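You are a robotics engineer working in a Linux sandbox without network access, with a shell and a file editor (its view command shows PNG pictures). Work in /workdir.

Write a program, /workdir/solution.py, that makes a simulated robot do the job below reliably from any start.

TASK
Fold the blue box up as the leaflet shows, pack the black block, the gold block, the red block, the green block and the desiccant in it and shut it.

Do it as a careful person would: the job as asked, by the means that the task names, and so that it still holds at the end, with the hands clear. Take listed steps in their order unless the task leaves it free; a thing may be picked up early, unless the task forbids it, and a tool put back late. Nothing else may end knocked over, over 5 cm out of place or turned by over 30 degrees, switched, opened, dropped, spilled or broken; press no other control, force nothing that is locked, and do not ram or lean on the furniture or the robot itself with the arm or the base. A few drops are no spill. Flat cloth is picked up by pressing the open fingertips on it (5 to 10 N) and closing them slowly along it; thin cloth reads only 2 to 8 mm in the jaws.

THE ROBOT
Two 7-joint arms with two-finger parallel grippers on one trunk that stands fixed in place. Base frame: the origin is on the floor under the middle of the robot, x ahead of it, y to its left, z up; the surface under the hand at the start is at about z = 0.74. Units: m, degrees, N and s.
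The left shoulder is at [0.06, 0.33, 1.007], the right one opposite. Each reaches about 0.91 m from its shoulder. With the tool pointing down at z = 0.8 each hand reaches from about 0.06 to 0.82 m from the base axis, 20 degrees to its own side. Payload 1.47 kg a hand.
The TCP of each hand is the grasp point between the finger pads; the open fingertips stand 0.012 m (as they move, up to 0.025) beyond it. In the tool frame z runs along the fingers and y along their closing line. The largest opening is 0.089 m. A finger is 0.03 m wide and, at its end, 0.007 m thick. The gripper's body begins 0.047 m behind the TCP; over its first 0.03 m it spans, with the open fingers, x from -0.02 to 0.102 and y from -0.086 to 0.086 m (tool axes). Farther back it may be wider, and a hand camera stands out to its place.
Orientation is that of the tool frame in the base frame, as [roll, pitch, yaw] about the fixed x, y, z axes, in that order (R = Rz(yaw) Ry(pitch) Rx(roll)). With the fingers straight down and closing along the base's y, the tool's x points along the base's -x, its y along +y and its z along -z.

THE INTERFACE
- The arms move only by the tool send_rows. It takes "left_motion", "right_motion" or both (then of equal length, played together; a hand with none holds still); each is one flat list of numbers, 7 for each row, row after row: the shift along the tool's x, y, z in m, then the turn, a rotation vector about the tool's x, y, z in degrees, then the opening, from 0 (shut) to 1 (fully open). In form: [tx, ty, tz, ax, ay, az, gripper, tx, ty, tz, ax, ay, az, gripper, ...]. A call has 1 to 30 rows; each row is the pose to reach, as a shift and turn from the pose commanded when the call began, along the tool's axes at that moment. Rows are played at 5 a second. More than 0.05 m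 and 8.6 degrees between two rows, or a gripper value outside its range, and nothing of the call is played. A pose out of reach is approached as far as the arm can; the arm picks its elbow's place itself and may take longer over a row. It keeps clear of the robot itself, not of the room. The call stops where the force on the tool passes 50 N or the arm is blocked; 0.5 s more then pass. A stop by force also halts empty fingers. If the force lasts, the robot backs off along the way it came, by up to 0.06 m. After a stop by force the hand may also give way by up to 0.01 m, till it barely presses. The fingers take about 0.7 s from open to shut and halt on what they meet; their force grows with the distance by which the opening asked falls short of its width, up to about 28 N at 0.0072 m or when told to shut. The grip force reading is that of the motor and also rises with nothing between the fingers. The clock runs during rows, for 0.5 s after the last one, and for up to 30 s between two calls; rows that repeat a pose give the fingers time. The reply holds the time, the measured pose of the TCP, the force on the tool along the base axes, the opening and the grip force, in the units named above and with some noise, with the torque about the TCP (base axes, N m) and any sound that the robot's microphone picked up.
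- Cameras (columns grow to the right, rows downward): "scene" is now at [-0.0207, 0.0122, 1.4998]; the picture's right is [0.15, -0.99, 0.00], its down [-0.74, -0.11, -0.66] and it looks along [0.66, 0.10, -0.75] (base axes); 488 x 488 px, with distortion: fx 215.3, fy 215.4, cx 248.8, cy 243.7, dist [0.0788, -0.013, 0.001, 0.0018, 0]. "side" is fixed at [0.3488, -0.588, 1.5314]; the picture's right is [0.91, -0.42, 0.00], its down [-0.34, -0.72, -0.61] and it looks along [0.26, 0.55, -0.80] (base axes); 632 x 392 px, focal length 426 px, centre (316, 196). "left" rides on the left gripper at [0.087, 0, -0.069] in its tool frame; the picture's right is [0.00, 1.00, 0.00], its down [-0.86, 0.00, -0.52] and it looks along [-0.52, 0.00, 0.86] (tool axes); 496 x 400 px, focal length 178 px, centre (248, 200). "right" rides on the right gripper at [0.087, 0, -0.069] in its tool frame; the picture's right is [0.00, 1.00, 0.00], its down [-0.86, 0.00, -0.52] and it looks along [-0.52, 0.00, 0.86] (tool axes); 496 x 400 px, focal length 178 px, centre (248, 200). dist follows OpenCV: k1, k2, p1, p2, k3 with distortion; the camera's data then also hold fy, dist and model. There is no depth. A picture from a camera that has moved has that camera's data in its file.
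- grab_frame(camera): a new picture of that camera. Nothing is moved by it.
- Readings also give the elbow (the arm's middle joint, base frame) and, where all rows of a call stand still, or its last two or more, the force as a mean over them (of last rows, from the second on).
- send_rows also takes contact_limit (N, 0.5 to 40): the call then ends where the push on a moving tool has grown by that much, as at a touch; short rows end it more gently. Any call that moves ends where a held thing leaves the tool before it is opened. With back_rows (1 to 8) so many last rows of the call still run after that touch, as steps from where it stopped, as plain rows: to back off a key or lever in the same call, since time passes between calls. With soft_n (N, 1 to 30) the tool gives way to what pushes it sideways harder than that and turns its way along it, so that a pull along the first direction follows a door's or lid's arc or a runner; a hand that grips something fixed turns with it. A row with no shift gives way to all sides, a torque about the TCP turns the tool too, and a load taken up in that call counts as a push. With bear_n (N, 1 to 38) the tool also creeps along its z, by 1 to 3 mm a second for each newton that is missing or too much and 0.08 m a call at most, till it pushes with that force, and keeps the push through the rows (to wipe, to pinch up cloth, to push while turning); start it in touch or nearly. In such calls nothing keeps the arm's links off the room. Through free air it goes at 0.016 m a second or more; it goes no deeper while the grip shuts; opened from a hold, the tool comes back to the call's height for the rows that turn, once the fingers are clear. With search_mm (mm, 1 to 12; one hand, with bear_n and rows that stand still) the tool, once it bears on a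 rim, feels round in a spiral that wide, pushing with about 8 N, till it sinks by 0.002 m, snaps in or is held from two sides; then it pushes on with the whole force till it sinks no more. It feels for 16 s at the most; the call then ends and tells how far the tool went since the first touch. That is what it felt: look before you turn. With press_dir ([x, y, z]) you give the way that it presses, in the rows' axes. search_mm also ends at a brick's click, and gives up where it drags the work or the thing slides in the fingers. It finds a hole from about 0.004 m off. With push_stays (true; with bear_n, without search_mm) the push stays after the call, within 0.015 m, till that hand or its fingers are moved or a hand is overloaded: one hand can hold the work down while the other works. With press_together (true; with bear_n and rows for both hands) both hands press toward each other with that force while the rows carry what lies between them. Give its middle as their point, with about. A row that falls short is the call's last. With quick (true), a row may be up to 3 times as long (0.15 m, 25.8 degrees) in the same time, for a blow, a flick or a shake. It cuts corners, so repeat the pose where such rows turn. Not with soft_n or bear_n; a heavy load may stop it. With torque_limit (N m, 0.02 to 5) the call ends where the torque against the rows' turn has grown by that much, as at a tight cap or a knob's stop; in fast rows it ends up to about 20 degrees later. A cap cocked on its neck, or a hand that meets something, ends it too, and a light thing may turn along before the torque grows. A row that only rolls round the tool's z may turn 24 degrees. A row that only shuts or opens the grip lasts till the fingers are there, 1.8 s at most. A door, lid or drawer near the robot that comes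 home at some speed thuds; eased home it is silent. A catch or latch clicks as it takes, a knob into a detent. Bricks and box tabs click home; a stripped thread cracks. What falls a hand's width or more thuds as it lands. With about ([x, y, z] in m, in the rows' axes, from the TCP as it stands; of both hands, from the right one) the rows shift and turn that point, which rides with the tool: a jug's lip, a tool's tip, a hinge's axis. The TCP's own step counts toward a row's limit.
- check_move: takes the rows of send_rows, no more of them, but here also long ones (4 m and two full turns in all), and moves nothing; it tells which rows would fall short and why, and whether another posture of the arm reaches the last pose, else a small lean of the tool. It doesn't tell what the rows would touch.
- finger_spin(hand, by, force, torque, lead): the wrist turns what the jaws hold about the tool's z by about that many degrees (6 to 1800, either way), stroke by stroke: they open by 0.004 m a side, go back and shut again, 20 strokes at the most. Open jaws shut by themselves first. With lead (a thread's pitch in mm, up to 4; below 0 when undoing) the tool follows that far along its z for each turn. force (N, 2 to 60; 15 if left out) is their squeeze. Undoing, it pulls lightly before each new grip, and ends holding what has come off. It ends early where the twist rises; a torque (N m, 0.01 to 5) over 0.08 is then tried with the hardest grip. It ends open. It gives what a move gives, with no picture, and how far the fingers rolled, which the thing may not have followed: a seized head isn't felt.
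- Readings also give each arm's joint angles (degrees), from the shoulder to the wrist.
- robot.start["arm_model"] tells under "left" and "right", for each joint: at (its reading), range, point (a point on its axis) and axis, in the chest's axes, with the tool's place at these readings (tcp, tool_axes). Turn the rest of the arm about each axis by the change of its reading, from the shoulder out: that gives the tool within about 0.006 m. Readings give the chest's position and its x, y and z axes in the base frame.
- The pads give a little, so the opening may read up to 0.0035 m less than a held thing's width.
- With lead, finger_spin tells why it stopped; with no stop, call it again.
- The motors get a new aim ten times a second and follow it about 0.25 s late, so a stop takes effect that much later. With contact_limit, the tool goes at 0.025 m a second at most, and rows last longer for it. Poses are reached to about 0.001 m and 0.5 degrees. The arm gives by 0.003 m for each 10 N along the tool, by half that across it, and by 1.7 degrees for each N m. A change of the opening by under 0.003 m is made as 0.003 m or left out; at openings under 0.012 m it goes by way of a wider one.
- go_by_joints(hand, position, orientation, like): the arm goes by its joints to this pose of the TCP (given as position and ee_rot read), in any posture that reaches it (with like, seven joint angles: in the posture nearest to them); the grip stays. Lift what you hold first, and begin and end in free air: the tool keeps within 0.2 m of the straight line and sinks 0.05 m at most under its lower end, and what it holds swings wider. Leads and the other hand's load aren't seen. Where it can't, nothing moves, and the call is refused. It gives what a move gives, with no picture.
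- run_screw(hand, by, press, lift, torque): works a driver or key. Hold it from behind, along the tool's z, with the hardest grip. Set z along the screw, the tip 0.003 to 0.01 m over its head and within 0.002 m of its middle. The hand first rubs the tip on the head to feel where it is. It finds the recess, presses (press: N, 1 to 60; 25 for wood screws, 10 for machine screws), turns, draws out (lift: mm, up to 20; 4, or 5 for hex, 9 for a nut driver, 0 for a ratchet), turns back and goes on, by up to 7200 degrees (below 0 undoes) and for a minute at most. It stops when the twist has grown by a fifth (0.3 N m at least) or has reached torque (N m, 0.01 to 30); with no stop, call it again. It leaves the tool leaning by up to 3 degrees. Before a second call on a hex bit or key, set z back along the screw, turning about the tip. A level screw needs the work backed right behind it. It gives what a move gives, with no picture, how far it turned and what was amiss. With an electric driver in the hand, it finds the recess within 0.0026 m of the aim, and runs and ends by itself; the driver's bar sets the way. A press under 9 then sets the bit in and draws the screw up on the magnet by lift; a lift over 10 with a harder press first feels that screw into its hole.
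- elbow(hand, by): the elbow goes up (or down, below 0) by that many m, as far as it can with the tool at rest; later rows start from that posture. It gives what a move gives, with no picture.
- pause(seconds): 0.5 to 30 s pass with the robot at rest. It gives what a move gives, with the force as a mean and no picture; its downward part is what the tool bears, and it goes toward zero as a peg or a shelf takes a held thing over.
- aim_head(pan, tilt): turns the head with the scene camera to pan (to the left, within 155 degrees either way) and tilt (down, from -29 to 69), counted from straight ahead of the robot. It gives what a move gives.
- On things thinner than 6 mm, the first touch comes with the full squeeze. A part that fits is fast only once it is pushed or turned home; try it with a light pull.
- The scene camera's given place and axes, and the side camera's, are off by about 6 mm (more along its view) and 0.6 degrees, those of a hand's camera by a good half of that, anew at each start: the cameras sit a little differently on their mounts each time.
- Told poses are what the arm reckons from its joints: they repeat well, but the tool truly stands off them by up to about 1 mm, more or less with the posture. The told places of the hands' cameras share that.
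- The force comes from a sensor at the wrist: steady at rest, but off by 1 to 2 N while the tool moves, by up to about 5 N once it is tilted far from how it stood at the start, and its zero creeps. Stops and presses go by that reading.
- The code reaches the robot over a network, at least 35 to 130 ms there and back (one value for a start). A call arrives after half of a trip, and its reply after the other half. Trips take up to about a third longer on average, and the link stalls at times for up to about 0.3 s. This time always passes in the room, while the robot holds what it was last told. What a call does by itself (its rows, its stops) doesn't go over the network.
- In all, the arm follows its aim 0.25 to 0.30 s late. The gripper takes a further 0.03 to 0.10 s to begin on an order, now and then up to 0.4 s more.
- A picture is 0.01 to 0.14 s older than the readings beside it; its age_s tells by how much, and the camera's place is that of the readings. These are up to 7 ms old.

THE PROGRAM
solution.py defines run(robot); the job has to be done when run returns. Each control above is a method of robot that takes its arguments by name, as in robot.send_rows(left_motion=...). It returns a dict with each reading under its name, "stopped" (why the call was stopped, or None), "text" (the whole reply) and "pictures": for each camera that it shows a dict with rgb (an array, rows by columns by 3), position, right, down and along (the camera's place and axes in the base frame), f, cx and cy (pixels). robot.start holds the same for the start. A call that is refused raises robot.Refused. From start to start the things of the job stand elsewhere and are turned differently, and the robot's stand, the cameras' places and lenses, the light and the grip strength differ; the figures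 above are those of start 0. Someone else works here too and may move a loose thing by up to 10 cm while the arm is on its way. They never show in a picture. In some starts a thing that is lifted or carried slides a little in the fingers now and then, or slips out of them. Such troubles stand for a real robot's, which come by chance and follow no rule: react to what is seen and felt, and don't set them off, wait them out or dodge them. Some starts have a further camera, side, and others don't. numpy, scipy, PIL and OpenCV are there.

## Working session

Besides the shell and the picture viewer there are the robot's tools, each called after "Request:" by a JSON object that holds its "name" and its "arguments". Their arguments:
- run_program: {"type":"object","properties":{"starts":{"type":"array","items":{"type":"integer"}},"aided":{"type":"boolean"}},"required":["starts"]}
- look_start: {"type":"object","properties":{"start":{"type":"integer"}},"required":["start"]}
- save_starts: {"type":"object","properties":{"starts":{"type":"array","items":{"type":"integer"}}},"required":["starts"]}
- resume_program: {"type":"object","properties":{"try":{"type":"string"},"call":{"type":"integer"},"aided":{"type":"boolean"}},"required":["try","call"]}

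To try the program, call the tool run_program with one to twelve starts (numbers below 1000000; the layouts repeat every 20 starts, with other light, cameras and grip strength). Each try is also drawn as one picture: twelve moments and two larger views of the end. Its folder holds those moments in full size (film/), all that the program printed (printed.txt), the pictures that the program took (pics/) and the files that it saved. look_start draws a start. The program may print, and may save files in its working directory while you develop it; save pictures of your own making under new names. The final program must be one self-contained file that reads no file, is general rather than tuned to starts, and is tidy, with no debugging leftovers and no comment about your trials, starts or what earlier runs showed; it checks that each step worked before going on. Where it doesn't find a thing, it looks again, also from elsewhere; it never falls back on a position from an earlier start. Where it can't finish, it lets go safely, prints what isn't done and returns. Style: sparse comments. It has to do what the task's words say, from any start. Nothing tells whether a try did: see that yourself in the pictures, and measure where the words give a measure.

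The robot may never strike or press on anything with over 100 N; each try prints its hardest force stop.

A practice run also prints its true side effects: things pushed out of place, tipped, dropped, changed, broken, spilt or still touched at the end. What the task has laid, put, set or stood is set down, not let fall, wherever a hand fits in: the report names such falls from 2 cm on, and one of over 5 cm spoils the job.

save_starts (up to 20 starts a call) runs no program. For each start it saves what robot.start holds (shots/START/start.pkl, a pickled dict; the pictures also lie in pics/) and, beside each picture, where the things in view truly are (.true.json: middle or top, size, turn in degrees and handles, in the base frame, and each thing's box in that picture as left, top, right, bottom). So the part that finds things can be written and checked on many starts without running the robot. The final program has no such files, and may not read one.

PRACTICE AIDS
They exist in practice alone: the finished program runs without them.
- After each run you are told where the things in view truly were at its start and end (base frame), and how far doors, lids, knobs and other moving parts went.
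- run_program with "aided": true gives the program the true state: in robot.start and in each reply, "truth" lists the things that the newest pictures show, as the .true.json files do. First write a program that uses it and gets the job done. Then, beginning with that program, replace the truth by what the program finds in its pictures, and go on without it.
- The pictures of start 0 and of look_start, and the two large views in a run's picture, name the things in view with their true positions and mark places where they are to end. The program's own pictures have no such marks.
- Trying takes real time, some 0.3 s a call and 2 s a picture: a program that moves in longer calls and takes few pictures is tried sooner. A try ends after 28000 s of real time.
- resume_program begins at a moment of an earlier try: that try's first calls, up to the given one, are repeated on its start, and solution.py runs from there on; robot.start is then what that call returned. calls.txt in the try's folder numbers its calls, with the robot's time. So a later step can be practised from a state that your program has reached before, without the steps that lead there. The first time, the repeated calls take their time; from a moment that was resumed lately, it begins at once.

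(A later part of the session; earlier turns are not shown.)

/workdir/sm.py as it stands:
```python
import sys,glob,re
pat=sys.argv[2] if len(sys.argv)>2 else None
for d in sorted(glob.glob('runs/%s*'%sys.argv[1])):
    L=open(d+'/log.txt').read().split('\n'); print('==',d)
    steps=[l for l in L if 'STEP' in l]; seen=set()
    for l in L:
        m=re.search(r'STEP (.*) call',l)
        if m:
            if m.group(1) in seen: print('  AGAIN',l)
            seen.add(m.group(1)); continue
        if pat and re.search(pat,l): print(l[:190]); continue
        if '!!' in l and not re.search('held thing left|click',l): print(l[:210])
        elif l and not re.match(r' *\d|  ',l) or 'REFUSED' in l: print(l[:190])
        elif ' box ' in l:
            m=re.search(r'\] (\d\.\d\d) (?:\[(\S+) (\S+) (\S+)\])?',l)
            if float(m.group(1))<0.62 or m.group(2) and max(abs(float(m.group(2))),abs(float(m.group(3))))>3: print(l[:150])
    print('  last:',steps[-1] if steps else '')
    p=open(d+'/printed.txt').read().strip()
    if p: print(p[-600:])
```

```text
truly, at the start (base frame, m): blue box middle [0.506, -0.086, 0.741], turned 176.0 degrees; black block middle [0.696, 0.237, 0.758], turned 26.0 degrees; blue box inside top [0.506, -0.088, 0.743], turned 176.0 degrees; gold block middle [0.676, 0.106, 0.758], turned -85.0 degrees; red block middle [0.69, -0.049, 0.758], turned -86.0 degrees; green block middle [0.673, -0.13, 0.758], turned 65.0 degrees; desiccant middle [0.663, -0.277, 0.754], turned 104.0 degrees; blue box back wall middle [0.499, -0.197, 0.741], turned to -0.0 degrees (shut 90.0, open 0.0); blue box right back ear middle [0.393, -0.19, 0.741], turned to 0.0 degrees (shut 90.0, open 0.0); blue box lid middle [0.492, -0.303, 0.741], turned to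 0.0 degrees (shut 90.0, open 0.0); blue box right lid wing middle [0.396, -0.3, 0.741], turned to 0.0 degrees (shut 90.0, open 0.0); blue box right side middle [0.401, -0.079, 0.741], turned to 0.0 degrees (shut 90.0, open 0.0); blue box left back ear middle [0.605, -0.204, 0.741], turned to 0.0 degrees (shut 90.0, open 0.0); blue box left lid wing middle [0.587, -0.313, 0.741], turned to 0.0 degrees (shut 90.0, open 0.0); blue box inner wall middle [0.518, 0.08, 0.741], turned to 0.0 degrees (shut 90.0, open 0.0); blue box lid flap middle [0.485, -0.404, 0.741], turned to 0.0 degrees (shut 90.0, open 0.0)
truly, at the end (base frame, m): blue box middle [0.494, -0.084, 0.741], turned 178.0 degrees; black block middle [0.537, -0.055, 0.761], turned -2.0 degrees; blue box inside top [0.494, -0.086, 0.743], turned 178.0 degrees; gold block middle [0.535, -0.124, 0.761], turned -91.0 degrees; red block middle [0.489, -0.053, 0.761], turned -92.0 degrees; green block middle [0.488, -0.122, 0.761], turned -2.0 degrees; desiccant middle [0.444, -0.086, 0.757], turned 104.0 degrees; blue box wall top middle [0.497, -0.001, 0.79], turned to 93.6 degrees (shut 90.0, open 0.0); blue box front wall middle [0.497, 0.003, 0.766], turned to 89.4 degrees (shut 90.0, open 0.0); blue box lid flap middle [0.497, -0.008, 0.767], turned to 89.8 degrees (shut 90.0, open 0.0); blue box inner wall middle [0.497, -0.004, 0.766], turned to 85.5 degrees (shut 90.0, open 0.0); blue box right front ear middle [0.445, 0.001, 0.766], turned to 89.6 degrees (shut 90.0, open 0.0); blue box left front ear middle [0.549, -0.003, 0.766], turned to 89.6 degrees (shut 90.0, open 0.0); blue box lid middle [0.494, -0.089, 0.789], turned to 90.6 degrees (shut 90.0, open 0.0); blue box back wall middle [0.491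, -0.17, 0.766], turned to 90.6 degrees (shut 90.0, open 0.0); blue box left back ear middle [0.545, -0.168, 0.766], turned to 93.1 degrees (shut 90.0, open 0.0)
truly, parts that move: blue box back wall turns from 90 (shut) to 0 (open) degrees: -0 at the start, -0 to 90.6 on the way, 90.6 at the end; blue box right back ear turns from 90 (shut) to 0 (open) degrees: 0 at the start, -40.5 to 161.4 on the way, 92 at the end; blue box lid turns from 90 (shut) to 0 (open) degrees: 0 at the start, -0.1 to 90.6 on the way, 90.6 at the end; blue box right lid wing turns from 90 (shut) to 0 (open) degrees: 0 at the start, -0.3 to 96.3 on the way, 87.8 at the end; blue box right side turns from 90 (shut) to 0 (open) degrees: 0 at the start, 0 to 149.8 on the way, 89.8 at the end; blue box left back ear turns from 90 (shut) to 0 (open) degrees: 0 at the start, -58.3 to 165.4 on the way, 93.1 at the end; blue box left lid wing turns from 90 (shut) to 0 (open) degrees: 0 at the start, 0 to 94.3 on the way, 87.8 at the end; blue box inner wall turns from 90 (shut) to 0 (open) degrees: 0 at the start, -11.6 to 108.6 on the way, 85.5 at the end

start 27: the program ran to its end; ended at 856 s after 545 calls; force stops 0; side effects: none; picture: runs/059_start27/film.png
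truly, at the start (base frame, m): blue box middle [0.43, -0.003, 0.741], turned 159.0 degrees; black block middle [0.58, 0.225, 0.758], turned -164.0 degrees; blue box inside top [0.43, -0.005, 0.743], turned 159.0 degrees; gold block middle [0.632, 0.047, 0.758], turned -86.0 degrees; red block middle [0.636, 0.151, 0.758], turned 140.0 degrees; green block middle [0.645, -0.073, 0.758], turned -29.0 degrees; desiccant middle [0.599, -0.242, 0.754], turned 32.0 degrees; blue box left back ear middle [0.491, -0.144, 0.741], turned to 0.0 degrees (shut 90.0, open 0.0); blue box back wall middle [0.391, -0.107, 0.741], turned to -0.0 degrees (shut 90.0, open 0.0); blue box right front ear middle [0.371, 0.139, 0.741], turned to -0.0 degrees (shut 90.0, open 0.0); blue box inner wall middle [0.489, 0.153, 0.741], turned to 0.0 degrees (shut 90.0, open 0.0); blue box left lid wing middle [0.443, -0.243, 0.741], turned to 0.0 degrees (shut 90.0, open 0.0); blue box wall top middle [0.479, 0.127, 0.741], turned to -0.0 degrees (shut 90.0, open 0.0); blue box lid middle [0.354, -0.207, 0.741], turned to 0.0 degrees (shut 90.0, open 0.0); blue box front wall middle [0.469, 0.101, 0.741], turned to -0.0 degrees (shut 90.0, open 0.0); blue box left side middle [0.53, -0.04, 0.741], turned to 0.0 degrees (shut 90.0, open 0.0)
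truly, at the end (base frame, m): blue box middle [0.418, 0.018, 0.741], turned -178.0 degrees; black block middle [0.459, 0.05, 0.761], turned -88.0 degrees; blue box inside top [0.418, 0.016, 0.743], turned -178.0 degrees; gold block middle [0.462, -0.019, 0.761], turned -88.0 degrees; red block middle [0.413, 0.048, 0.761], turned -178.0 degrees; green block middle [0.415, -0.019, 0.761], turned 92.0 degrees; desiccant middle [0.368, 0.013, 0.757], turned 32.0 degrees; blue box wall top middle [0.416, 0.101, 0.79], turned to 91.8 degrees (shut 90.0, open 0.0); blue box front wall middle [0.416, 0.105, 0.766], turned to 89.4 degrees (shut 90.0, open 0.0); blue box inner wall middle [0.416, 0.097, 0.766], turned to 87.4 degrees (shut 90.0, open 0.0); blue box lid flap middle [0.416, 0.094, 0.767], turned to 89.7 degrees (shut 90.0, open 0.0); blue box right front ear middle [0.363, 0.1, 0.766], turned to 89.6 degrees (shut 90.0, open 0.0); blue box left front ear middle [0.468, 0.103, 0.766], turned to 89.6 degrees (shut 90.0, open 0.0); blue box back wall middle [0.42, -0.068, 0.766], turned to 90.6 degrees (shut 90.0, open 0.0); blue box lid middle [0.418, 0.013, 0.789], turned to 90.7 degrees (shut 90.0, open 0.0); blue box left back ear middle [0.474, -0.062, 0.766], turned to 93.2 degrees (shut 90.0, open 0.0)
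truly, parts that move: blue box left back ear turns from 90 (shut) to 0 (open) degrees: 0 at the start, -52 to 163.9 on the way, 93.2 at the end; blue box back wall turns from 90 (shut) to 0 (open) degrees: -0 at the start, -0 to 90.6 on the way, 90.6 at the end; blue box right front ear turns from 90 (shut) to 0 (open) degrees: -0 at the start, -27.9 to 141.7 on the way, 89.6 at the end; blue box inner wall turns from 90 (shut) to 0 (open) degrees: 0 at the start, -10.3 to 108.8 on the way, 87.4 at the end; blue box left lid wing turns from 90 (shut) to 0 (open) degrees: 0 at the start, 0 to 98.6 on the way, 87.8 at the end; blue box wall top turns from 90 (shut) to 0 (open) degrees: -0 at the start, -0 to 96.8 on the way, 91.8 at the end; blue box lid turns from 90 (shut) to 0 (open) degrees: 0 at the start, -0.3 to 90.7 on the way, 90.7 at the end; blue box front wall turns from 90 (shut) to 0 (open) degrees: -0 at the start, -0.1 to 90.6 on the way, 89.4 at the end

start 28: the program ran to its end; ended at 855 s after 532 calls; force stops 0; side effects: none; picture: runs/059_start28/film.png
truly, at the start (base frame, m): blue box middle [0.415, 0.079, 0.741], turned 176.0 degrees; black block middle [0.72, 0.317, 0.758], turned -64.0 degrees; blue box inside top [0.415, 0.077, 0.743], turned 176.0 degrees; gold block middle [0.627, 0.192, 0.758], turned -97.0 degrees; red block middle [0.629, -0.072, 0.758], turned -167.0 degrees; green block middle [0.634, 0.087, 0.758], turned 10.0 degrees; desiccant middle [0.578, -0.148, 0.754], turned 82.0 degrees; blue box inner wall middle [0.428, 0.245, 0.741], turned to 0.0 degrees (shut 90.0, open 0.0); blue box left lid wing middle [0.494, -0.148, 0.741], turned to 0.0 degrees (shut 90.0, open 0.0); blue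 box wall top middle [0.426, 0.218, 0.741], turned to -0.0 degrees (shut 90.0, open 0.0); blue box front wall middle [0.424, 0.19, 0.741], turned to -0.0 degrees (shut 90.0, open 0.0); blue box left front ear middle [0.53, 0.183, 0.741], turned to -0.0 degrees (shut 90.0, open 0.0); blue box lid middle [0.399, -0.138, 0.741], turned to 0.0 degrees (shut 90.0, open 0.0); blue box lid flap middle [0.391, -0.239, 0.741], turned to 0.0 degrees (shut 90.0, open 0.0); blue box left back ear middle [0.512, -0.04, 0.741], turned to 0.0 degrees (shut 90.0, open 0.0); blue box right front ear middle [0.318, 0.199, 0.741], turned to -0.0 degrees (shut 90.0, open 0.0)
truly, at the end (base frame, m): blue box middle [0.424, 0.082, 0.741], turned 175.0 degrees; black block middle [0.467, 0.11, 0.761], turned 175.0 degrees; blue box inside top [0.424, 0.081, 0.743], turned 175.0 degrees; gold block middle [0.463, 0.042, 0.761], turned -94.0 degrees; red block middle [0.423, 0.115, 0.761], turned 175.0 degrees; green block middle [0.416, 0.045, 0.761], turned 85.0 degrees; desiccant middle [0.375, 0.085, 0.757], turned 82.0 degrees; blue box wall top middle [0.431, 0.166, 0.79], turned to 93.5 degrees (shut 90.0, open 0.0); blue box front wall middle [0.431, 0.169, 0.766], turned to 89.4 degrees (shut 90.0, open 0.0); blue box lid flap middle [0.431, 0.159, 0.768], turned to 90.2 degrees (shut 90.0, open 0.0); blue box inner wall middle [0.431, 0.162, 0.766], turned to 85.6 degrees (shut 90.0, open 0.0); blue box left front ear middle [0.483, 0.161, 0.766], turned to 89.6 degrees (shut 90.0, open 0.0); blue box right front ear middle [0.379, 0.17, 0.766], turned to 89.6 degrees (shut 90.0, open 0.0); blue box lid middle [0.424, 0.078, 0.789], turned to 90.1 degrees (shut 90.0, open 0.0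); blue box back wall middle [0.417, -0.004, 0.766], turned to 90.6 degrees (shut 90.0, open 0.0); blue box left back ear middle [0.471, -0.004, 0.766], turned to 93.1 degrees (shut 90.0, open 0.0)
truly, parts that move: blue box inner wall turns from 90 (shut) to 0 (open) degrees: 0 at the start, -10.3 to 108.7 on the way, 85.6 at the end; blue box left lid wing turns from 90 (shut) to 0 (open) degrees: 0 at the start, 0 to 94.6 on the way, 87.8 at the end; blue box wall top turns from 90 (shut) to 0 (open) degrees: -0 at the start, -0 to 96.5 on the way, 93.5 at the end; blue box front wall turns from 90 (shut) to 0 (open) degrees: -0 at the start, -0.1 to 90.5 on the way, 89.4 at the end; blue box left front ear turns from 90 (shut) to 0 (open) degrees: -0 at the start, -47.8 to 136.2 on the way, 89.6 at the end; blue box lid turns from 90 (shut) to 0 (open) degrees: 0 at the start, -0.2 to 90.1 on the way, 90.1 at the end; blue box lid flap turns from 90 (shut) to 0 (open) degrees: 0 at the start, -6.1 to 151.6 on the way, 90.2 at the end; blue box left back ear turns from 90 (shut) to 0 (open) degrees: 0 at the start, -47.8 to 163.5 on the way, 93.1 at the end

start 30: the program ran to its end; ended at 885 s after 581 calls; force stops 0; side effects: none; picture: runs/059_start30/film.png
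truly, at the start (base frame, m): blue box middle [0.46, 0.015, 0.741], turned 169.0 degrees; black block middle [0.695, 0.24, 0.758], turned -84.0 degrees; blue box inside top [0.46, 0.013, 0.743], turned 169.0 degrees; gold block middle [0.617, 0.202, 0.758], turned 144.0 degrees; red block middle [0.639, -0.275, 0.758], turned 136.0 degrees; green block middle [0.642, -0.09, 0.758], turned -64.0 degrees; desiccant middle [0.627, 0.078, 0.754], turned 75.0 degrees; blue box lid middle [0.419, -0.199, 0.741], turned to 0.0 degrees (shut 90.0, open 0.0); blue box left lid wing middle [0.513, -0.22, 0.741], turned to 0.0 degrees (shut 90.0, open 0.0); blue box right lid wing middle [0.324, -0.184, 0.741], turned to 0.0 degrees (shut 90.0, open 0.0); blue box back wall middle [0.439, -0.094, 0.741], turned to -0.0 degrees (shut 90.0, open 0.0); blue box lid flap middle [0.4, -0.298, 0.741], turned to 0.0 degrees (shut 90.0, open 0.0); blue box left back ear middle [0.544, -0.114, 0.741], turned to 0.0 degrees (shut 90.0, open 0.0); blue box right back ear middle [0.335, -0.074, 0.741], turned to 0.0 degrees (shut 90.0, open 0.0); blue box right front ear middle [0.377, 0.145, 0.741], turned to -0.0 degrees (shut 90.0, open 0.0); blue box inner wall middle [0.492, 0.178, 0.741], turned to 0.0 degrees (shut 90.0, open 0.0)
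truly, at the end (base frame, m): blue box middle [0.441, 0.029, 0.741], turned -179.0 degrees; black block middle [0.482, 0.061, 0.761], turned -179.0 degrees; blue box inside top [0.441, 0.028, 0.743], turned -179.0 degrees; gold block middle [0.486, -0.008, 0.761], turned -179.0 degrees; red block middle [0.436, 0.059, 0.761], turned 91.0 degrees; green block middle [0.44, -0.009, 0.761], turned -179.0 degrees; desiccant middle [0.392, 0.025, 0.757], turned 74.0 degrees; blue box wall top middle [0.44, 0.113, 0.79], turned to 93.4 degrees (shut 90.0, open 0.0); blue box front wall middle [0.44, 0.116, 0.766], turned to 89.4 degrees (shut 90.0, open 0.0); blue box lid flap middle [0.44, 0.106, 0.767], turned to 89.8 degrees (shut 90.0, open 0.0); blue box inner wall middle [0.44, 0.109, 0.766], turned to 85.8 degrees (shut 90.0, open 0.0); blue box left front ear middle [0.492, 0.113, 0.766], turned to 89.6 degrees (shut 90.0, open 0.0); blue box right front ear middle [0.388, 0.112, 0.766], turned to 89.6 degrees (shut 90.0, open 0.0); blue box lid middle [0.441, 0.025, 0.789], turned to 90.5 degrees (shut 90.0, open 0.0); blue box back wall middle [0.442, -0.057, 0.766], turned to 90.6 degrees (shut 90.0, open 0.0); blue box left back ear middle [0.496, -0.051, 0.766], turned to 93.8 degrees (shut 90.0, open 0.0)
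truly, parts that move: blue box lid turns from 90 (shut) to 0 (open) degrees: 0 at the start, -0.3 to 90.5 on the way, 90.5 at the end; blue box left lid wing turns from 90 (shut) to 0 (open) degrees: 0 at the start, 0 to 97.4 on the way, 87.8 at the end; blue box right lid wing turns from 90 (shut) to 0 (open) degrees: 0 at the start, -0.3 to 92.7 on the way, 87.8 at the end; blue box back wall turns from 90 (shut) to 0 (open) degrees: -0 at the start, -0.1 to 90.6 on the way, 90.6 at the end; blue box lid flap turns from 90 (shut) to 0 (open) degrees: 0 at the start, -5 to 152 on the way, 89.8 at the end; blue box left back ear turns from 90 (shut) to 0 (open) degrees: 0 at the start, -40.9 to 165.5 on the way, 93.8 at the end; blue box right back ear turns from 90 (shut) to 0 (open) degrees: 0 at the start, -27.1 to 161 on the way, 92 at the end; blue box right front ear turns from 90 (shut) to 0 (open) degrees: -0 at the start, -27.1 to 140.2 on the way, 89.6 at the end

start 32: the program ran to its end; ended at 780 s after 511 calls; force stops 0; side effects: none; picture: runs/059_start32/film.png
truly, at the start (base frame, m): blue box middle [0.525, 0.058, 0.741], turned 175.0 degrees; black block middle [0.732, 0.325, 0.758], turned 167.0 degrees; blue box inside top [0.525, 0.057, 0.743], turned 175.0 degrees; gold block middle [0.73, 0.235, 0.758], turned -101.0 degrees; red block middle [0.747, 0.068, 0.758], turned -102.0 degrees; green block middle [0.732, -0.122, 0.758], turned 12.0 degrees; desiccant middle [0.752, -0.052, 0.754], turned -65.0 degrees; blue box right lid wing middle [0.41, -0.153, 0.741], turned to 0.0 degrees (shut 90.0, open 0.0); blue box lid middle [0.506, -0.158, 0.741], turned to 0.0 degrees (shut 90.0, open 0.0); blue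 box right back ear middle [0.409, -0.043, 0.741], turned to 0.0 degrees (shut 90.0, open 0.0); blue box back wall middle [0.515, -0.052, 0.741], turned to -0.0 degrees (shut 90.0, open 0.0); blue box lid flap middle [0.497, -0.259, 0.741], turned to 0.0 degrees (shut 90.0, open 0.0); blue box left lid wing middle [0.601, -0.17, 0.741], turned to 0.0 degrees (shut 90.0, open 0.0); blue box right front ear middle [0.429, 0.18, 0.741], turned to -0.0 degrees (shut 90.0, open 0.0); blue box left back ear middle [0.621, -0.061, 0.741], turned to 0.0 degrees (shut 90.0, open 0.0); blue box right side middle [0.419, 0.068, 0.741], turned to 0.0 degrees (shut 90.0, open 0.0)
truly, at the end (base frame, m): blue box middle [0.499, 0.026, 0.741], turned -179.0 degrees; black block middle [0.539, 0.057, 0.761], turned -179.0 degrees; blue box inside top [0.499, 0.024, 0.743], turned -179.0 degrees; gold block middle [0.543, -0.012, 0.761], turned -89.0 degrees; red block middle [0.494, 0.057, 0.761], turned -89.0 degrees; green block middle [0.495, -0.012, 0.761], turned 1.0 degrees; desiccant middle [0.449, 0.021, 0.757], turned -105.0 degrees; blue box wall top middle [0.498, 0.11, 0.79], turned to 91.3 degrees (shut 90.0, open 0.0); blue box front wall middle [0.498, 0.113, 0.766], turned to 89.4 degrees (shut 90.0, open 0.0); blue box lid flap middle [0.498, 0.103, 0.767], turned to 89.8 degrees (shut 90.0, open 0.0); blue box inner wall middle [0.498, 0.106, 0.766], turned to 87.9 degrees (shut 90.0, open 0.0); blue box right front ear middle [0.445, 0.109, 0.766], turned to 89.6 degrees (shut 90.0, open 0.0); blue box left front ear middle [0.55, 0.11, 0.766], turned to 89.6 degrees (shut 90.0, open 0.0); blue box lid middle [0.499, 0.022, 0.789], turned to 90.5 degrees (shut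 90.0, open 0.0); blue box back wall middle [0.5, -0.06, 0.766], turned to 90.6 degrees (shut 90.0, open 0.0); blue box left back ear middle [0.554, -0.055, 0.766], turned to 93.3 degrees (shut 90.0, open 0.0)
truly, parts that move: blue box right lid wing turns from 90 (shut) to 0 (open) degrees: 0 at the start, -0.1 to 92.1 on the way, 87.7 at the end; blue box lid turns from 90 (shut) to 0 (open) degrees: 0 at the start, -0.2 to 90.5 on the way, 90.5 at the end; blue box right back ear turns from 90 (shut) to 0 (open) degrees: 0 at the start, -27.4 to 163 on the way, 93 at the end; blue box back wall turns from 90 (shut) to 0 (open) degrees: -0 at the start, -0 to 90.6 on the way, 90.6 at the end; blue box lid flap turns from 90 (shut) to 0 (open) degrees: 0 at the start, -5.2 to 153.1 on the way, 89.8 at the end; blue box left lid wing turns from 90 (shut) to 0 (open) degrees: 0 at the start, -0.5 to 98.3 on the way, 87.8 at the end; blue box right front ear turns from 90 (shut) to 0 (open) degrees: -0 at the start, -27.4 to 140.1 on the way, 89.6 at the end; blue box left back ear turns from 90 (shut) to 0 (open) degrees: 0 at the start, -58.8 to 164.2 on the way, 93.3 at the end

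start 34: the program ran to its end; ended at 779 s after 514 calls; force stops 0; side effects: none; picture: runs/059_start34/film.png
truly, at the start (base frame, m): blue box middle [0.507, 0.053, 0.741], turned 166.0 degrees; black block middle [0.773, 0.323, 0.758], turned -58.0 degrees; blue box inside top [0.507, 0.052, 0.743], turned 166.0 degrees; gold block middle [0.696, 0.101, 0.758], turned -85.0 degrees; red block middle [0.708, 0.022, 0.758], turned 89.0 degrees; green block middle [0.708, -0.211, 0.758], turned -100.0 degrees; desiccant middle [0.668, -0.081, 0.754], turned 163.0 degrees; blue box right front ear middle [0.432, 0.188, 0.741], turned to -0.0 degrees (shut 90.0, open 0.0); blue box inner wall middle [0.548, 0.215, 0.741], turned to 0.0 degrees (shut 90.0, open 0.0); blue box wall top middle [0.541, 0.188, 0.741], turned to -0.0 degrees (shut 90.0, open 0.0); blue box front wall middle [0.534, 0.161, 0.741], turned to -0.0 degrees (shut 90.0, open 0.0); blue box lid middle [0.453, -0.157, 0.741], turned to 0.0 degrees (shut 90.0, open 0.0); blue box lid flap middle [0.428, -0.256, 0.741], turned to 0.0 degrees (shut 90.0, open 0.0); blue box right lid wing middle [0.359, -0.137, 0.741], turned to 0.0 degrees (shut 90.0, open 0.0); blue box left lid wing middle [0.546, -0.184, 0.741], turned to 0.0 degrees (shut 90.0, open 0.0); blue box right side middle [0.404, 0.079, 0.741], turned to 0.0 degrees (shut 90.0, open 0.0)
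truly, at the end (base frame, m): blue box middle [0.482, 0.052, 0.741], turned -179.0 degrees; black block middle [0.523, 0.083, 0.761], turned -179.0 degrees; blue box inside top [0.482, 0.05, 0.743], turned -179.0 degrees; gold block middle [0.524, 0.014, 0.761], turned -89.0 degrees; red block middle [0.476, 0.082, 0.761], turned 91.0 degrees; green block middle [0.479, 0.014, 0.761], turned -89.0 degrees; desiccant middle [0.433, 0.049, 0.757], turned 163.0 degrees; blue box wall top middle [0.481, 0.136, 0.79], turned to 93.2 degrees (shut 90.0, open 0.0); blue box front wall middle [0.481, 0.139, 0.766], turned to 89.4 degrees (shut 90.0, open 0.0); blue box inner wall middle [0.481, 0.132, 0.766], turned to 86.0 degrees (shut 90.0, open 0.0); blue box lid flap middle [0.481, 0.129, 0.767], turned to 89.5 degrees (shut 90.0, open 0.0); blue box left front ear middle [0.533, 0.136, 0.766], turned to 89.6 degrees (shut 90.0, open 0.0); blue box right front ear middle [0.429, 0.135, 0.766], turned to 89.6 degrees (shut 90.0, open 0.0); blue box lid middle [0.482, 0.048, 0.788], turned to 90.8 degrees (shut 90.0, open 0.0); blue box back wall middle [0.483, -0.034, 0.766], turned to 90.6 degrees (shut 90.0, open 0.0); blue box left back ear middle [0.537, -0.029, 0.766], turned to 92.9 degrees (shut 90.0, open 0.0)
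truly, parts that move: blue box right front ear turns from 90 (shut) to 0 (open) degrees: -0 at the start, -33.6 to 141.3 on the way, 89.6 at the end; blue box inner wall turns from 90 (shut) to 0 (open) degrees: 0 at the start, -9.2 to 108.3 on the way, 86 at the end; blue box wall top turns from 90 (shut) to 0 (open) degrees: -0 at the start, -0 to 97.4 on the way, 93.2 at the end; blue box front wall turns from 90 (shut) to 0 (open) degrees: -0 at the start, -0.1 to 90.6 on the way, 89.4 at the end; blue box lid turns from 90 (shut) to 0 (open) degrees: 0 at the start, -0.2 to 90.8 on the way, 90.8 at the end; blue box lid flap turns from 90 (shut) to 0 (open) degrees: 0 at the start, -5.8 to 152 on the way, 89.5 at the end; blue box right lid wing turns from 90 (shut) to 0 (open) degrees: 0 at the start, 0 to 95.9 on the way, 87.8 at the end; blue box left lid wing turns from 90 (shut) to 0 (open) degrees: 0 at the start, 0 to 95.6 on the way, 87.8 at the end

start 35: the program ran to its end; ended at 799 s after 511 calls; force stops 0; side effects: none; picture: runs/059_start35/film.png
truly, at the start (base frame, m): blue box middle [0.582, 0.046, 0.741], turned 172.0 degrees; black block middle [0.802, 0.33, 0.758], turned -122.0 degrees; blue box inside top [0.581, 0.044, 0.743], turned 172.0 degrees; gold block middle [0.803, 0.139, 0.758], turned -97.0 degrees; red block middle [0.771, 0.008, 0.758], turned -98.0 degrees; green block middle [0.77, -0.065, 0.758], turned -113.0 degrees; desiccant middle [0.722, -0.139, 0.754], turned -119.0 degrees; blue box right lid wing middle [0.457, -0.159, 0.741], turned to 0.0 degrees (shut 90.0, open 0.0); blue box right back ear middle [0.462, -0.049, 0.741], turned to 0.0 degrees (shut 90.0, open 0.0);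 blue box lid middle [0.552, -0.169, 0.741], turned to 0.0 degrees (shut 90.0, open 0.0); blue box lid flap middle [0.538, -0.27, 0.741], turned to 0.0 degrees (shut 90.0, open 0.0); blue box back wall middle [0.567, -0.064, 0.741], turned to -0.0 degrees (shut 90.0, open 0.0); blue box right front ear middle [0.492, 0.172, 0.741], turned to -0.0 degrees (shut 90.0, open 0.0); blue box inner wall middle [0.604, 0.211, 0.741], turned to 0.0 degrees (shut 90.0, open 0.0); blue box wall top middle [0.601, 0.184, 0.741], turned to -0.0 degrees (shut 90.0, open 0.0); blue box left lid wing middle [0.647, -0.185, 0.741], turned to 0.0 degrees (shut 90.0, open 0.0)
truly, at the end (base frame, m): blue box middle [0.532, -0.033, 0.741], turned 178.0 degrees; black block middle [0.574, -0.004, 0.761], turned -93.0 degrees; blue box inside top [0.532, -0.035, 0.743], turned 178.0 degrees; gold block middle [0.57, -0.073, 0.761], turned -93.0 degrees; red block middle [0.528, -0.002, 0.761], turned -93.0 degrees; green block middle [0.526, -0.071, 0.761], turned -93.0 degrees; desiccant middle [0.483, -0.034, 0.757], turned -119.0 degrees; blue box wall top middle [0.536, 0.05, 0.79], turned to 91.6 degrees (shut 90.0, open 0.0); blue box front wall middle [0.536, 0.054, 0.766], turned to 89.4 degrees (shut 90.0, open 0.0); blue box lid flap middle [0.536, 0.043, 0.767], turned to 89.8 degrees (shut 90.0, open 0.0); blue box inner wall middle [0.536, 0.046, 0.766], turned to 87.5 degrees (shut 90.0, open 0.0); blue box left front ear middle [0.588, 0.048, 0.766], turned to 89.6 degrees (shut 90.0, open 0.0); blue box right front ear middle [0.483, 0.052, 0.766], turned to 89.6 degrees (shut 90.0, open 0.0); blue box lid middle [0.532, -0.038, 0.789], turned to 90.5 degrees (shut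 90.0, open 0.0); blue box back wall middle [0.529, -0.12, 0.766], turned to 90.6 degrees (shut 90.0, open 0.0); blue box right back ear middle [0.475, -0.113, 0.766], turned to 92.9 degrees (shut 90.0, open 0.0)
truly, parts that move: blue box right lid wing turns from 90 (shut) to 0 (open) degrees: 0 at the start, 0 to 96.5 on the way, 87.8 at the end; blue box right back ear turns from 90 (shut) to 0 (open) degrees: 0 at the start, -27.9 to 163.2 on the way, 92.9 at the end; blue box lid turns from 90 (shut) to 0 (open) degrees: 0 at the start, -0.1 to 90.5 on the way, 90.5 at the end; blue box lid flap turns from 90 (shut) to 0 (open) degrees: 0 at the start, -4.6 to 151.6 on the way, 89.8 at the end; blue box back wall turns from 90 (shut) to 0 (open) degrees: -0 at the start, -0 to 90.6 on the way, 90.6 at the end; blue box right front ear turns from 90 (shut) to 0 (open) degrees: -0 at the start, -27.9 to 144 on the way, 89.6 at the end; blue box inner wall turns from 90 (shut) to 0 (open) degrees: 0 at the start, -9.5 to 109 on the way, 87.5 at the end; blue box wall top turns from 90 (shut) to 0 (open) degrees: -0 at the start, -0 to 96.7 on the way, 91.6 at the end

start 36: the program ran to its end; ended at 877 s after 538 calls; force stops 0; side effects: none; picture: runs/059_start36/film.png
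truly, at the start (base frame, m): blue box middle [0.417, 0.09, 0.741], turned 170.0 degrees; black block middle [0.786, 0.304, 0.758], turned -126.0 degrees; blue box inside top [0.417, 0.089, 0.743], turned 170.0 degrees; gold block middle [0.619, 0.245, 0.758], turned 72.0 degrees; red block middle [0.644, 0.173, 0.758], turned 107.0 degrees; green block middle [0.628, -0.026, 0.758], turned -62.0 degrees; desiccant middle [0.558, -0.171, 0.754], turned -13.0 degrees; blue box left lid wing middle [0.472, -0.144, 0.741], turned to 0.0 degrees (shut 90.0, open 0.0); blue box left back ear middle [0.502, -0.037, 0.741], turned to 0.0 degrees (shut 90.0, open 0.0); blue box lid middle [0.378, -0.123, 0.741], turned to 0.0 degrees (shut 90.0, open 0.0); blue box back wall middle [0.397, -0.019, 0.741], turned to -0.0 degrees (shut 90.0, open 0.0); blue box lid flap middle [0.36, -0.223, 0.741], turned to 0.0 degrees (shut 90.0, open 0.0); blue box right lid wing middle [0.283, -0.109, 0.741], turned to 0.0 degrees (shut 90.0, open 0.0); blue box left side middle [0.522, 0.071, 0.741], turned to 0.0 degrees (shut 90.0, open 0.0); blue box right back ear middle [0.293, 0.0, 0.741], turned to 0.0 degrees (shut 90.0, open 0.0); blue box right side middle [0.313, 0.109, 0.741], turned to 0.0 degrees (shut 90.0, open 0.0)
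truly, at the end (base frame, m): blue box middle [0.414, 0.158, 0.741], turned -180.0 degrees; black block middle [0.454, 0.189, 0.761], turned -89.0 degrees; blue box inside top [0.414, 0.156, 0.743], turned -180.0 degrees; gold block middle [0.458, 0.119, 0.761], turned 90.0 degrees; red block middle [0.407, 0.187, 0.761], turned 90.0 degrees; green block middle [0.412, 0.119, 0.761], turned -180.0 degrees; desiccant middle [0.366, 0.154, 0.757], turned -12.0 degrees; blue box wall top middle [0.413, 0.242, 0.791], turned to 89.8 degrees (shut 90.0, open 0.0); blue box front wall middle [0.413, 0.245, 0.766], turned to 89.4 degrees (shut 90.0, open 0.0); blue box lid flap middle [0.413, 0.235, 0.767], turned to 89.8 degrees (shut 90.0, open 0.0); blue box inner wall middle [0.413, 0.238, 0.766], turned to 89.3 degrees (shut 90.0, open 0.0); blue box left front ear middle [0.466, 0.242, 0.766], turned to 89.6 degrees (shut 90.0, open 0.0); blue box right front ear middle [0.361, 0.241, 0.766], turned to 89.6 degrees (shut 90.0, open 0.0); blue box lid middle [0.414, 0.154, 0.789], turned to 90.6 degrees (shut 90.0, open 0.0); blue box back wall middle [0.414, 0.072, 0.766], turned to 90.6 degrees (shut 90.0, open 0.0); blue box right back ear middle [0.36, 0.076, 0.766], turned to 92.0 degrees (shut 90.0, open 0.0)
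truly, parts that move: blue box left lid wing turns from 90 (shut) to 0 (open) degrees: 0 at the start, -0.4 to 91.4 on the way, 87.8 at the end; blue box left back ear turns from 90 (shut) to 0 (open) degrees: 0 at the start, -35.9 to 164.8 on the way, 92.2 at the end; blue box lid turns from 90 (shut) to 0 (open) degrees: 0 at the start, -0.2 to 90.6 on the way, 90.6 at the end; blue box back wall turns from 90 (shut) to 0 (open) degrees: -0 at the start, -0 to 90.6 on the way, 90.6 at the end; blue box lid flap turns from 90 (shut) to 0 (open) degrees: 0 at the start, -3.8 to 151.7 on the way, 89.8 at the end; blue box right lid wing turns from 90 (shut) to 0 (open) degrees: 0 at the start, 0 to 100.6 on the way, 87.8 at the end; blue box left side turns from 90 (shut) to 0 (open) degrees: 0 at the start, 0 to 148.8 on the way, 89.6 at the end; blue box right back ear turns from 90 (shut) to 0 (open) degrees: 0 at the start, -27.8 to 161.8 on the way, 92 at the end

start 37: the program ran to its end; ended at 884 s after 597 calls; force stops 0; side effects: none; picture: runs/059_start37/film.png
truly, at the start (base frame, m): blue box middle [0.594, 0.075, 0.741], turned 164.0 degrees; black block middle [0.801, 0.211, 0.758], turned -161.0 degrees; blue box inside top [0.593, 0.073, 0.743], turned 164.0 degrees; gold block middle [0.792, 0.107, 0.758], turned -112.0 degrees; red block middle [0.793, 0.009, 0.758], turned 72.0 degrees; green block middle [0.789, -0.062, 0.758], turned -73.0 degrees; desiccant middle [0.779, -0.177, 0.754], turned 34.0 degrees; blue box lid middle [0.533, -0.134, 0.741], turned to 0.0 degrees (shut 90.0, open 0.0); blue box lid flap middle [0.504, -0.231, 0.741], turned to 0.0 degrees (shut 90.0, open 0.0); blue box left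 lid wing middle [0.624, -0.163, 0.741], turned to 0.0 degrees (shut 90.0, open 0.0); blue box right lid wing middle [0.44, -0.11, 0.741], turned to 0.0 degrees (shut 90.0, open 0.0); blue box back wall middle [0.562, -0.032, 0.741], turned to -0.0 degrees (shut 90.0, open 0.0); blue box left back ear middle [0.664, -0.061, 0.741], turned to 0.0 degrees (shut 90.0, open 0.0); blue box right back ear middle [0.461, -0.002, 0.741], turned to 0.0 degrees (shut 90.0, open 0.0); blue box right front ear middle [0.523, 0.213, 0.741], turned to -0.0 degrees (shut 90.0, open 0.0); blue box right side middle [0.492, 0.105, 0.741], turned to 0.0 degrees (shut 90.0, open 0.0)
truly, at the end (base frame, m): blue box middle [0.544, -0.092, 0.741], turned 180.0 degrees; black block middle [0.585, -0.062, 0.761], turned 180.0 degrees; blue box inside top [0.544, -0.094, 0.743], turned 180.0 degrees; gold block middle [0.588, -0.131, 0.761], turned -90.0 degrees; red block middle [0.541, -0.062, 0.761], turned 90.0 degrees; green block middle [0.537, -0.131, 0.761], turned -90.0 degrees; desiccant middle [0.496, -0.095, 0.757], turned 34.0 degrees; blue box wall top middle [0.544, -0.009, 0.79], turned to 91.0 degrees (shut 90.0, open 0.0); blue box front wall middle [0.544, -0.006, 0.766], turned to 89.4 degrees (shut 90.0, open 0.0); blue box lid flap middle [0.544, -0.016, 0.768], turned to 90.1 degrees (shut 90.0, open 0.0); blue box inner wall middle [0.544, -0.013, 0.766], turned to 88.2 degrees (shut 90.0, open 0.0); blue box left front ear middle [0.597, -0.009, 0.766], turned to 89.6 degrees (shut 90.0, open 0.0); blue box right front ear middle [0.492, -0.009, 0.766], turned to 89.6 degrees (shut 90.0, open 0.0); blue box lid middle [0.544, -0.097, 0.789], turned to 90.2 degrees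 (shut 90.0, open 0.0); blue box back wall middle [0.543, -0.179, 0.766], turned to 90.6 degrees (shut 90.0, open 0.0); blue box left back ear middle [0.597, -0.174, 0.766], turned to 93.4 degrees (shut 90.0, open 0.0)
truly, parts that move: blue box lid turns from 90 (shut) to 0 (open) degrees: 0 at the start, -0.3 to 90.2 on the way, 90.2 at the end; blue box lid flap turns from 90 (shut) to 0 (open) degrees: 0 at the start, -5.4 to 152.6 on the way, 90.1 at the end; blue box left lid wing turns from 90 (shut) to 0 (open) degrees: 0 at the start, -0.4 to 97.2 on the way, 87.8 at the end; blue box right lid wing turns from 90 (shut) to 0 (open) degrees: 0 at the start, -0.2 to 92.7 on the way, 87.8 at the end; blue box back wall turns from 90 (shut) to 0 (open) degrees: -0 at the start, -0 to 90.6 on the way, 90.6 at the end; blue box left back ear turns from 90 (shut) to 0 (open) degrees: 0 at the start, -59.3 to 165 on the way, 93.4 at the end; blue box right back ear turns from 90 (shut) to 0 (open) degrees: 0 at the start, -48.9 to 162.8 on the way, 92.2 at the end; blue box right front ear turns from 90 (shut) to 0 (open) degrees: -0 at the start, -49 to 139.9 on the way, 89.6 at the end
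```

```bash
cd /workdir && python3 sm.py 059 "rode" | grep -v "joint 7 at its end" | cut -c1-190
```

```text
== runs/059_start20
raising the back wall: the lid's end doesn't come up
  AGAIN 446.4 STEP raising the back wall call 310 real 1134 cpu 22
The box is folded, packed and shut.
  last: 831.2 STEP shutting the lid call 548 real 1831 cpu 41
== runs/059_start23
487.8  box [400 54 -0.4] 0.48 [-2.9 -2.5 -0.4]
The box is folded, packed and shut.
  last: 839.6 STEP shutting the lid call 515 real 1807 cpu 34
== runs/059_start24
 44.8  box [564 -10.9 -12.6] 0.67 [3.1 0.1 0.4]
454.0  box [545 -89 -1.4] 0.53 [0.9 0.0 -0.4] FBE=98/94
   !! 743.9 ['right hand out of reach, approached as far as the arm can: row 5 (row 5: the arm is stretched; short by 0.006 m and 1.0 degrees)']
743.9  box [545 -93 -0.9] 0.60 [-0.7 -1.0 0.1]
The box is folded, packed and shut.
  last: 768.8 STEP shutting the lid call 497 real 1647 cpu 33
== runs/059_start26
461.1  box [493 -80 -2.2] 0.61 [0.0 1.5 -0.2] FBE=98/94
787.3  box [495 -82 -1.8] 0.58 [0.9 1.8 0.2] BW=89/ lid=63/61 flap=90/87 FW=88/88 NW=88/88
The box is folded, packed and shut.
  last: 787.3 STEP shutting the lid call 508 real 1658 cpu 35
== runs/059_start27
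The box is folded, packed and shut.
  last: 811.6 STEP shutting the lid call 520 real 1670 cpu 35
== runs/059_start28
 57.5   rode over [37 2.9] [5.4 8.6]
466.9  box [423 84 -4.8] 0.53 [-0.3 0.2 0.2]
The box is folded, packed and shut.
  last: 807.9 STEP shutting the lid call 506 real 1642 cpu 34
== runs/059_start30
raising the back wall: the lid's end doesn't come up
  AGAIN 437.2 STEP raising the back wall call 305 real 1121 cpu 21
The box is folded, packed and shut.
  last: 844.8 STEP shutting the lid call 557 real 1876 cpu 43
== runs/059_start32
 42.8  box [522 57 -4.3] 0.57 [1.6 1.0 0.7]
The box is folded, packed and shut.
  last: 742.5 STEP shutting the lid call 488 real 1577 cpu 33
== runs/059_start34
 43.2  box [505 52 -13.6] 0.61 [1.2 0.5 0.4]
430.3  box [481 56 1.0] 0.46 [-0.1 2.0 -0.0] FBE=97/93 NBE=94/93
The box is folded, packed and shut.
  last: 742.4 STEP shutting the lid call 491 real 1597 cpu 34
== runs/059_start35
 34.1  box [582 46 -8.0] 0.55 [-0.4 -0.3 -0.0]
118.1  box [528 -29 -0.3] 0.58 [-0.9 -1.0 -0.3]
227.8  box [529 -33 -2.9] 0.56 [1.0 -0.9 -0.9] FFE=82/78
235.0  box [529 -32 -2.8] 0.58 [1.0 0.1 -0.8] FFE=82/78
437.4  box [532 -33 -3.0] 0.65 [0.7 -3.2 -1.0] flap=3/-1
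731.1  box [533 -36 -2.5] 0.59 [0.7 -3.0 -0.5]
771.7  box [533 -37 -2.9] 0.83 [0.7 -4.0 -0.9] BW=96/ lid=56/61 flap=92/88
The box is folded, packed and shut.
  last: 761.9 STEP shutting the lid call 488 real 1709 cpu 35
== runs/059_start36
500.5  box [414 161 0.2] 0.47 [1.5 1.2 0.2] FBE=97/94 NBE=92/92
810.4  box [417 157 -0.3] 0.52 [2.6 -0.9 -0.3]
The box is folded, packed and shut.
  last: 835.9 STEP shutting the lid call 514 real 1738 cpu 36
== runs/059_start37
  AGAIN 110.5 STEP making room call 75 real 293 cpu 8
raising the back wall: the lid's end doesn't come up
  AGAIN 458.2 STEP raising the back wall call 327 real 1098 cpu 23
531.4  box [543 -89 -1.1] 0.58 [2.5 -0.5 -1.1]
   !! 823.0 ['right hand out of reach, approached as far as the arm can: row 3 (row 3: the arm is stretched; short by 0.008 m and 1.0 degrees)']
The box is folded, packed and shut.
  last: 846.9 STEP shutting the lid call 574 real 1770 cpu 43
```

```bash
cd /workdir && for s in 20 30 37 27; do echo "== $s"; awk '/STEP raising the back/{f=1} /STEP bending the far/{f=0} f' runs/059_start$s/log.txt | cut -c1-170; done; echo; sed -n 1,16p runs/059_start35/log.txt | cut -c1-150; grep -A6 -B2 rode runs/059_start28/log.txt | cut -c1-150; grep -h room runs/059_start{24,37}/log.txt
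```

```text
== 20
360.8 STEP raising the back wall call 245 real 931 cpu 14
364.8  box [510 -30 -1.7] 0.80 [0.4 1.1 0.3]
374.4  box [512 -29 -1.9] 0.75 [0.7 1.6 0.1]
379.4   floor -0.4 [-0.3 1.9]
391.9   lift [254 0.6] [7.5 3.5] 0:8 6:6 11:6 17:5 23:6 29:4 33:4
396.1  box [511 -29 -2.0] 0.86 [0.4 1.7 0.0] lid=6/
402.7   floor 0.2 [-0.1 3.7]
   !! 407.0 ['stopped in row 3 (right hand): the held thing left the tool; the commanded pose is now the measured one']
414.8   lift [253 1.7] [8.7 0.2] 5:9 11:2 17:3 23:3 29:4 33:3
418.9  box [512 -12.8 -2.1] 0.80 [1.2 2.2 -0.1]
424.6   floor 1.2 [-1.4 2.0]
435.4   lift [249 1.9] [3.5 0.2] 5:4 11:3 17:4 23:5 29:3 33:4
439.5  box [513 5.1 -2.1] 0.77 [1.3 2.1 -0.1]
raising the back wall: the lid's end doesn't come up
446.4  box [512 3.4 -1.8] 0.88 [0.3 0.4 0.2] flap=-4/ NBE=96/93
446.4 STEP raising the back wall call 310 real 1134 cpu 22
446.4 room [512 3.4 -1.8] 4.9 [512 -27 0.0] 0.6 edge 372.0
453.9  box [513 4.0 -1.7] 0.86 [0.8 1.0 0.3] NBE=98/93
460.0   slid r[-82 -63 20] F[-0.1 0.2 0.0] w3
467.4  box [510 -26 -0.2] 0.81 [-0.0 0.8 -0.2] flap=-0/1
474.9  box [511 -27 -0.2] 0.84 [-0.9 1.7 -0.2]
484.3   grip r[-0.4 -232 188] F[1.1 -1.7 0.8] w3 flap=-6
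492.1   up r[-0.6 -29 232] F[3.7 -1.3 -0.9] w3 BW=85 flap=-5
505.9  box [511 -29 -0.2] 0.84 [0.0 0.6 -0.2] BW=38/ lid=12/14 flap=7/-1
== 30
353.6 STEP raising the back wall call 242 real 925 cpu 14
357.6  box [453 18.5 1.2] 0.81 [-0.3 -0.5 0.2] FW=90/89 NBE=95/92
365.0  box [453 18.7 1.2] 0.81 [0.1 0.7 0.2] NBE=91/92
369.3   floor 1.1 [-0.3 1.8]
381.8   lift [252 0.6] [6.9 2.1] -0:7 6:5 11:5 17:5 23:5 29:4 33:3
386.0  box [453 18.9 1.2] 0.87 [-0.0 0.9 0.2] lid=7/
392.6   floor 0.3 [-0.0 3.8]
   !! 396.5 ['stopped in row 3 (right hand): the held thing left the tool; the commanded pose is now the measured one']
404.2   lift [253 2.0] [8.4 0.2] 5:8 11:3 17:4 23:4 29:3 33:3
408.4  box [452 36 1.4] 0.90 [-0.7 0.1 0.4]
415.1   floor 0.5 [0.1 4.5]
425.9   lift [249 1.6] [4.5 0.4] 5:5 11:4 17:5 23:4 29:3 33:5
430.1  box [451 51 1.7] 0.89 [-0.8 0.4 0.7]
raising the back wall: the lid's end doesn't come up
437.2  box [452 51 1.7] 0.74 [0.0 -0.3 0.7]
437.2 STEP raising the back wall call 305 real 1121 cpu 21
437.2 room [452 51 1.7] 22.6 [442 31 0.0] 0.4 edge 272.0
444.7  box [453 51 1.7] 0.89 [0.9 -0.3 0.7] NBE=95/91
450.8   slid r[-95 -47 21] F[0.1 0.3 0.0] w3
458.2  box [441 31 0.3] 0.86 [-0.3 0.1 0.3] NBE=95/91
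467.7  box [441 31 0.4] 0.83 [-0.1 0.1 0.4] NBE=92/91
477.3   grip r[-0.2 -232 188] F[1.0 -2.0 1.3] w3 flap=-5
485.1   up r[0.0 -29 234] F[2.3 -0.9 -0.6] w3 BW=83 flap=-4
498.8  box [440 28 0.2] 0.77 [0.2 -2.8 0.2] BW=39/ flap=10/-1
== 37
374.4 STEP raising the back wall call 263 real 922 cpu 15
378.2  box [540 -77 -1.8] 0.76 [-0.7 1.1 0.2]
385.5  box [541 -77 -1.8] 0.88 [-0.1 1.1 0.2]
390.5   floor 0.1 [0.2 3.4]
402.8   lift [253 0.6] [7.0 3.2] 0:7 6:6 11:5 17:5 23:5 29:4 33:3
406.9  box [541 -77 -1.9] 0.88 [-0.3 1.3 0.1] lid=6/
413.4   floor 0.3 [-0.4 3.8]
   !! 417.2 ['stopped in row 3 (right hand): the held thing left the tool; the commanded pose is now the measured one']
424.9   lift [253 1.8] [6.6 0.7] 5:7 11:3 17:3 23:3 29:4 33:3
429.0  box [541 -58 -1.8] 0.89 [-0.3 1.5 0.2]
435.6   floor 0.3 [-0.1 3.9]
446.7   lift [249 1.8] [3.6 0.0] 5:4 11:3 17:4 23:3 29:3 33:4
450.8  box [541 -39 -1.5] 0.87 [-0.4 1.6 0.5]
raising the back wall: the lid's end doesn't come up
458.2  box [541 -41 -1.6] 0.85 [0.5 0.2 0.4]
458.2 STEP raising the back wall call 327 real 1098 cpu 23
458.2 room [541 -41 -1.6] 13.6 [540 -81 0.0] 4.8 edge 420.0
465.7  box [543 -40 -1.5] 0.83 [1.6 1.2 0.5]
471.7   slid r[-84 -73 20] F[-0.2 0.7 3.2] w3
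479.0  box [538 -81 -0.1] 0.77 [-0.3 0.7 -0.1]
488.1  box [542 -86 -0.2] 0.86 [-0.4 1.4 -0.2]
497.5   grip r[0.1 -232 188] F[0.5 -2.0 1.4] w3 flap=-5
505.3   up r[0.1 -29 234] F[2.3 -0.5 -0.3] w3 BW=83 flap=-4
517.6  box [541 -86 -0.2] 0.80 [1.1 -0.4 -0.2] BW=38/ flap=9/-1
== 27
373.3 STEP raising the back wall call 247 real 898 cpu 14
380.0 unwind right [4.2 -13.8 17.1] [-5.6 9.8 2.4 111 -0.6 59 -3.7]
382.1  box [417 4.6 1.2] 0.74 [-2.1 0.6 0.2]
390.9  box [417 4.6 1.3] 0.77 [-3.0 1.6 0.3]
397.0   floor 0.3 [0.1 4.0]
409.9   lift [253 0.6] [10.1 4.8] 0:10 6:6 12:5 17:5 23:5 29:5 33:3
414.1  box [417 4.5 1.2] 0.84 [-2.8 1.5 0.2] lid=7/
420.9   floor 0.2 [-0.1 3.5]
   !! 425.0 ['stopped in row 3 (right hand): the held thing left the tool; the commanded pose is now the measured one']
433.0   lift [253 1.6] [10.0 -0.4] 5:10 11:4 17:3 23:5 29:4 33:3
437.3  box [416 17.6 1.3] 0.81 [-2.6 1.6 0.3]
448.3   grip r[0.5 -232 187] F[0.6 -2.2 0.8] w3 flap=-4
456.2   up r[0.7 -30 233] F[2.2 -0.1 1.4] w3 BW=78 flap=-5
469.7  box [415 21 2.0] 0.84 [-0.8 0.1 0.0] BW=35/34 lid=13/14 flap=5/-1

  6.0 unwind left [72 -26 -55] [-6.6 6.6 3.5 102 -0.6 72 -93]
 11.3 unwind right [83 -21 -51] [-6.5 7.2 3.4 105 -0.6 68 -93]
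 24.5 survey 0.88 [3.8 0.1 -2.3 -0.0 -0.3 0.4] [0.9 -0.7 -0.5 -0.1 0.4 0.1]
    black 0.75 [802 325] [0.1 -4.8 -0.5]
    gold  0.92 [802 137] [-0.5 -2.2 -1.5]
    red b 0.95 [770 6.1] [-1.2 -1.9 -0.2]
    green 0.90 [769 -66] [-0.8 -1.0 -0.4]
    desic 1.00 [720 -140] [-1.8 -0.8 0.0]
 24.5 STEP folding the near side call 16 real 65 cpu 6
 34.1  box [582 46 -8.0] 0.55 [-0.4 -0.3 -0.0]
 44.3  box [575 42 -7.9] 0.70 [0.5 -1.7 0.1]
 48.5   floor 1.3 [0.4 2.4]
 57.0   lift [46 1.4] [16.9 11.8] 0:17 2:12 9:13 16:14 27:16
 69.0   lift [45 1.4] [17.0 6.9] 7:18 13:13 21:16 29:16 43:15 55:11
 74.3   over l[-33 -1.4 29] F[-7.8 1.2 10.8] w32 FS=0 NS=144
 88.5  box [577 42 -8.9] 0.89 [1.0 -0.5 -0.9] NS=85/ NFE=-14/-12 NBE=-13/-12
 49.0  box [416 79 -3.9] 0.67 [0.8 0.3 0.1]
 54.5   floor 2.3 [2.7 9.8]
 57.5   rode over [37 2.9] [5.4 8.6]
 68.8   lift [47 -0.1] [24 18.6] -2:23 3:13 11:13 18:15 28:14
 81.1   lift [44 0.2] [17.8 5.4] 6:18 15:14 23:16 33:15 45:13 55:8
 86.5   over l[-32 -0.5 27] F[-6.8 1.9 11.6] w32 FS=0 NS=144
103.4  box [418 81 -5.1] 0.85 [-0.7 0.6 -0.1] NS=85/ NFE=-12/-10 NBE=-12/-10
103.4 STEP making room call 66 real 266 cpu 6
103.4 room [418 81 -5.1] 2.9 [408 51 0.0] 0.6 edge 268.0
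 92.5 STEP making room call 62 real 249 cpu 7
 92.5 room [563 -13.6 -13.3] 32.4 [540 -84 0.0] 5.7 edge 420.0
112.1 room [540 -85 0.1] 4.2 [540 -85 0.0] 4.4 edge 420.0
 89.3 STEP making room call 63 real 241 cpu 6
 89.3 room [593 73 -16.9] 56.1 [530 -27 5.0] 14.2 edge 420.0
110.5 room [530 -26 5.5] 11.9 [540 -76 0.0] 5.8 edge 420.0
110.5 STEP making room call 75 real 293 cpu 8
110.5 room [530 -26 5.5] 11.9 [540 -76 0.0] 5.8 edge 420.0
127.5 room [540 -75 0.6] 4.8 [540 -85 0.0] 4.6 edge 420.0
458.2 room [541 -41 -1.6] 13.6 [540 -81 0.0] 4.8 edge 420.0
```

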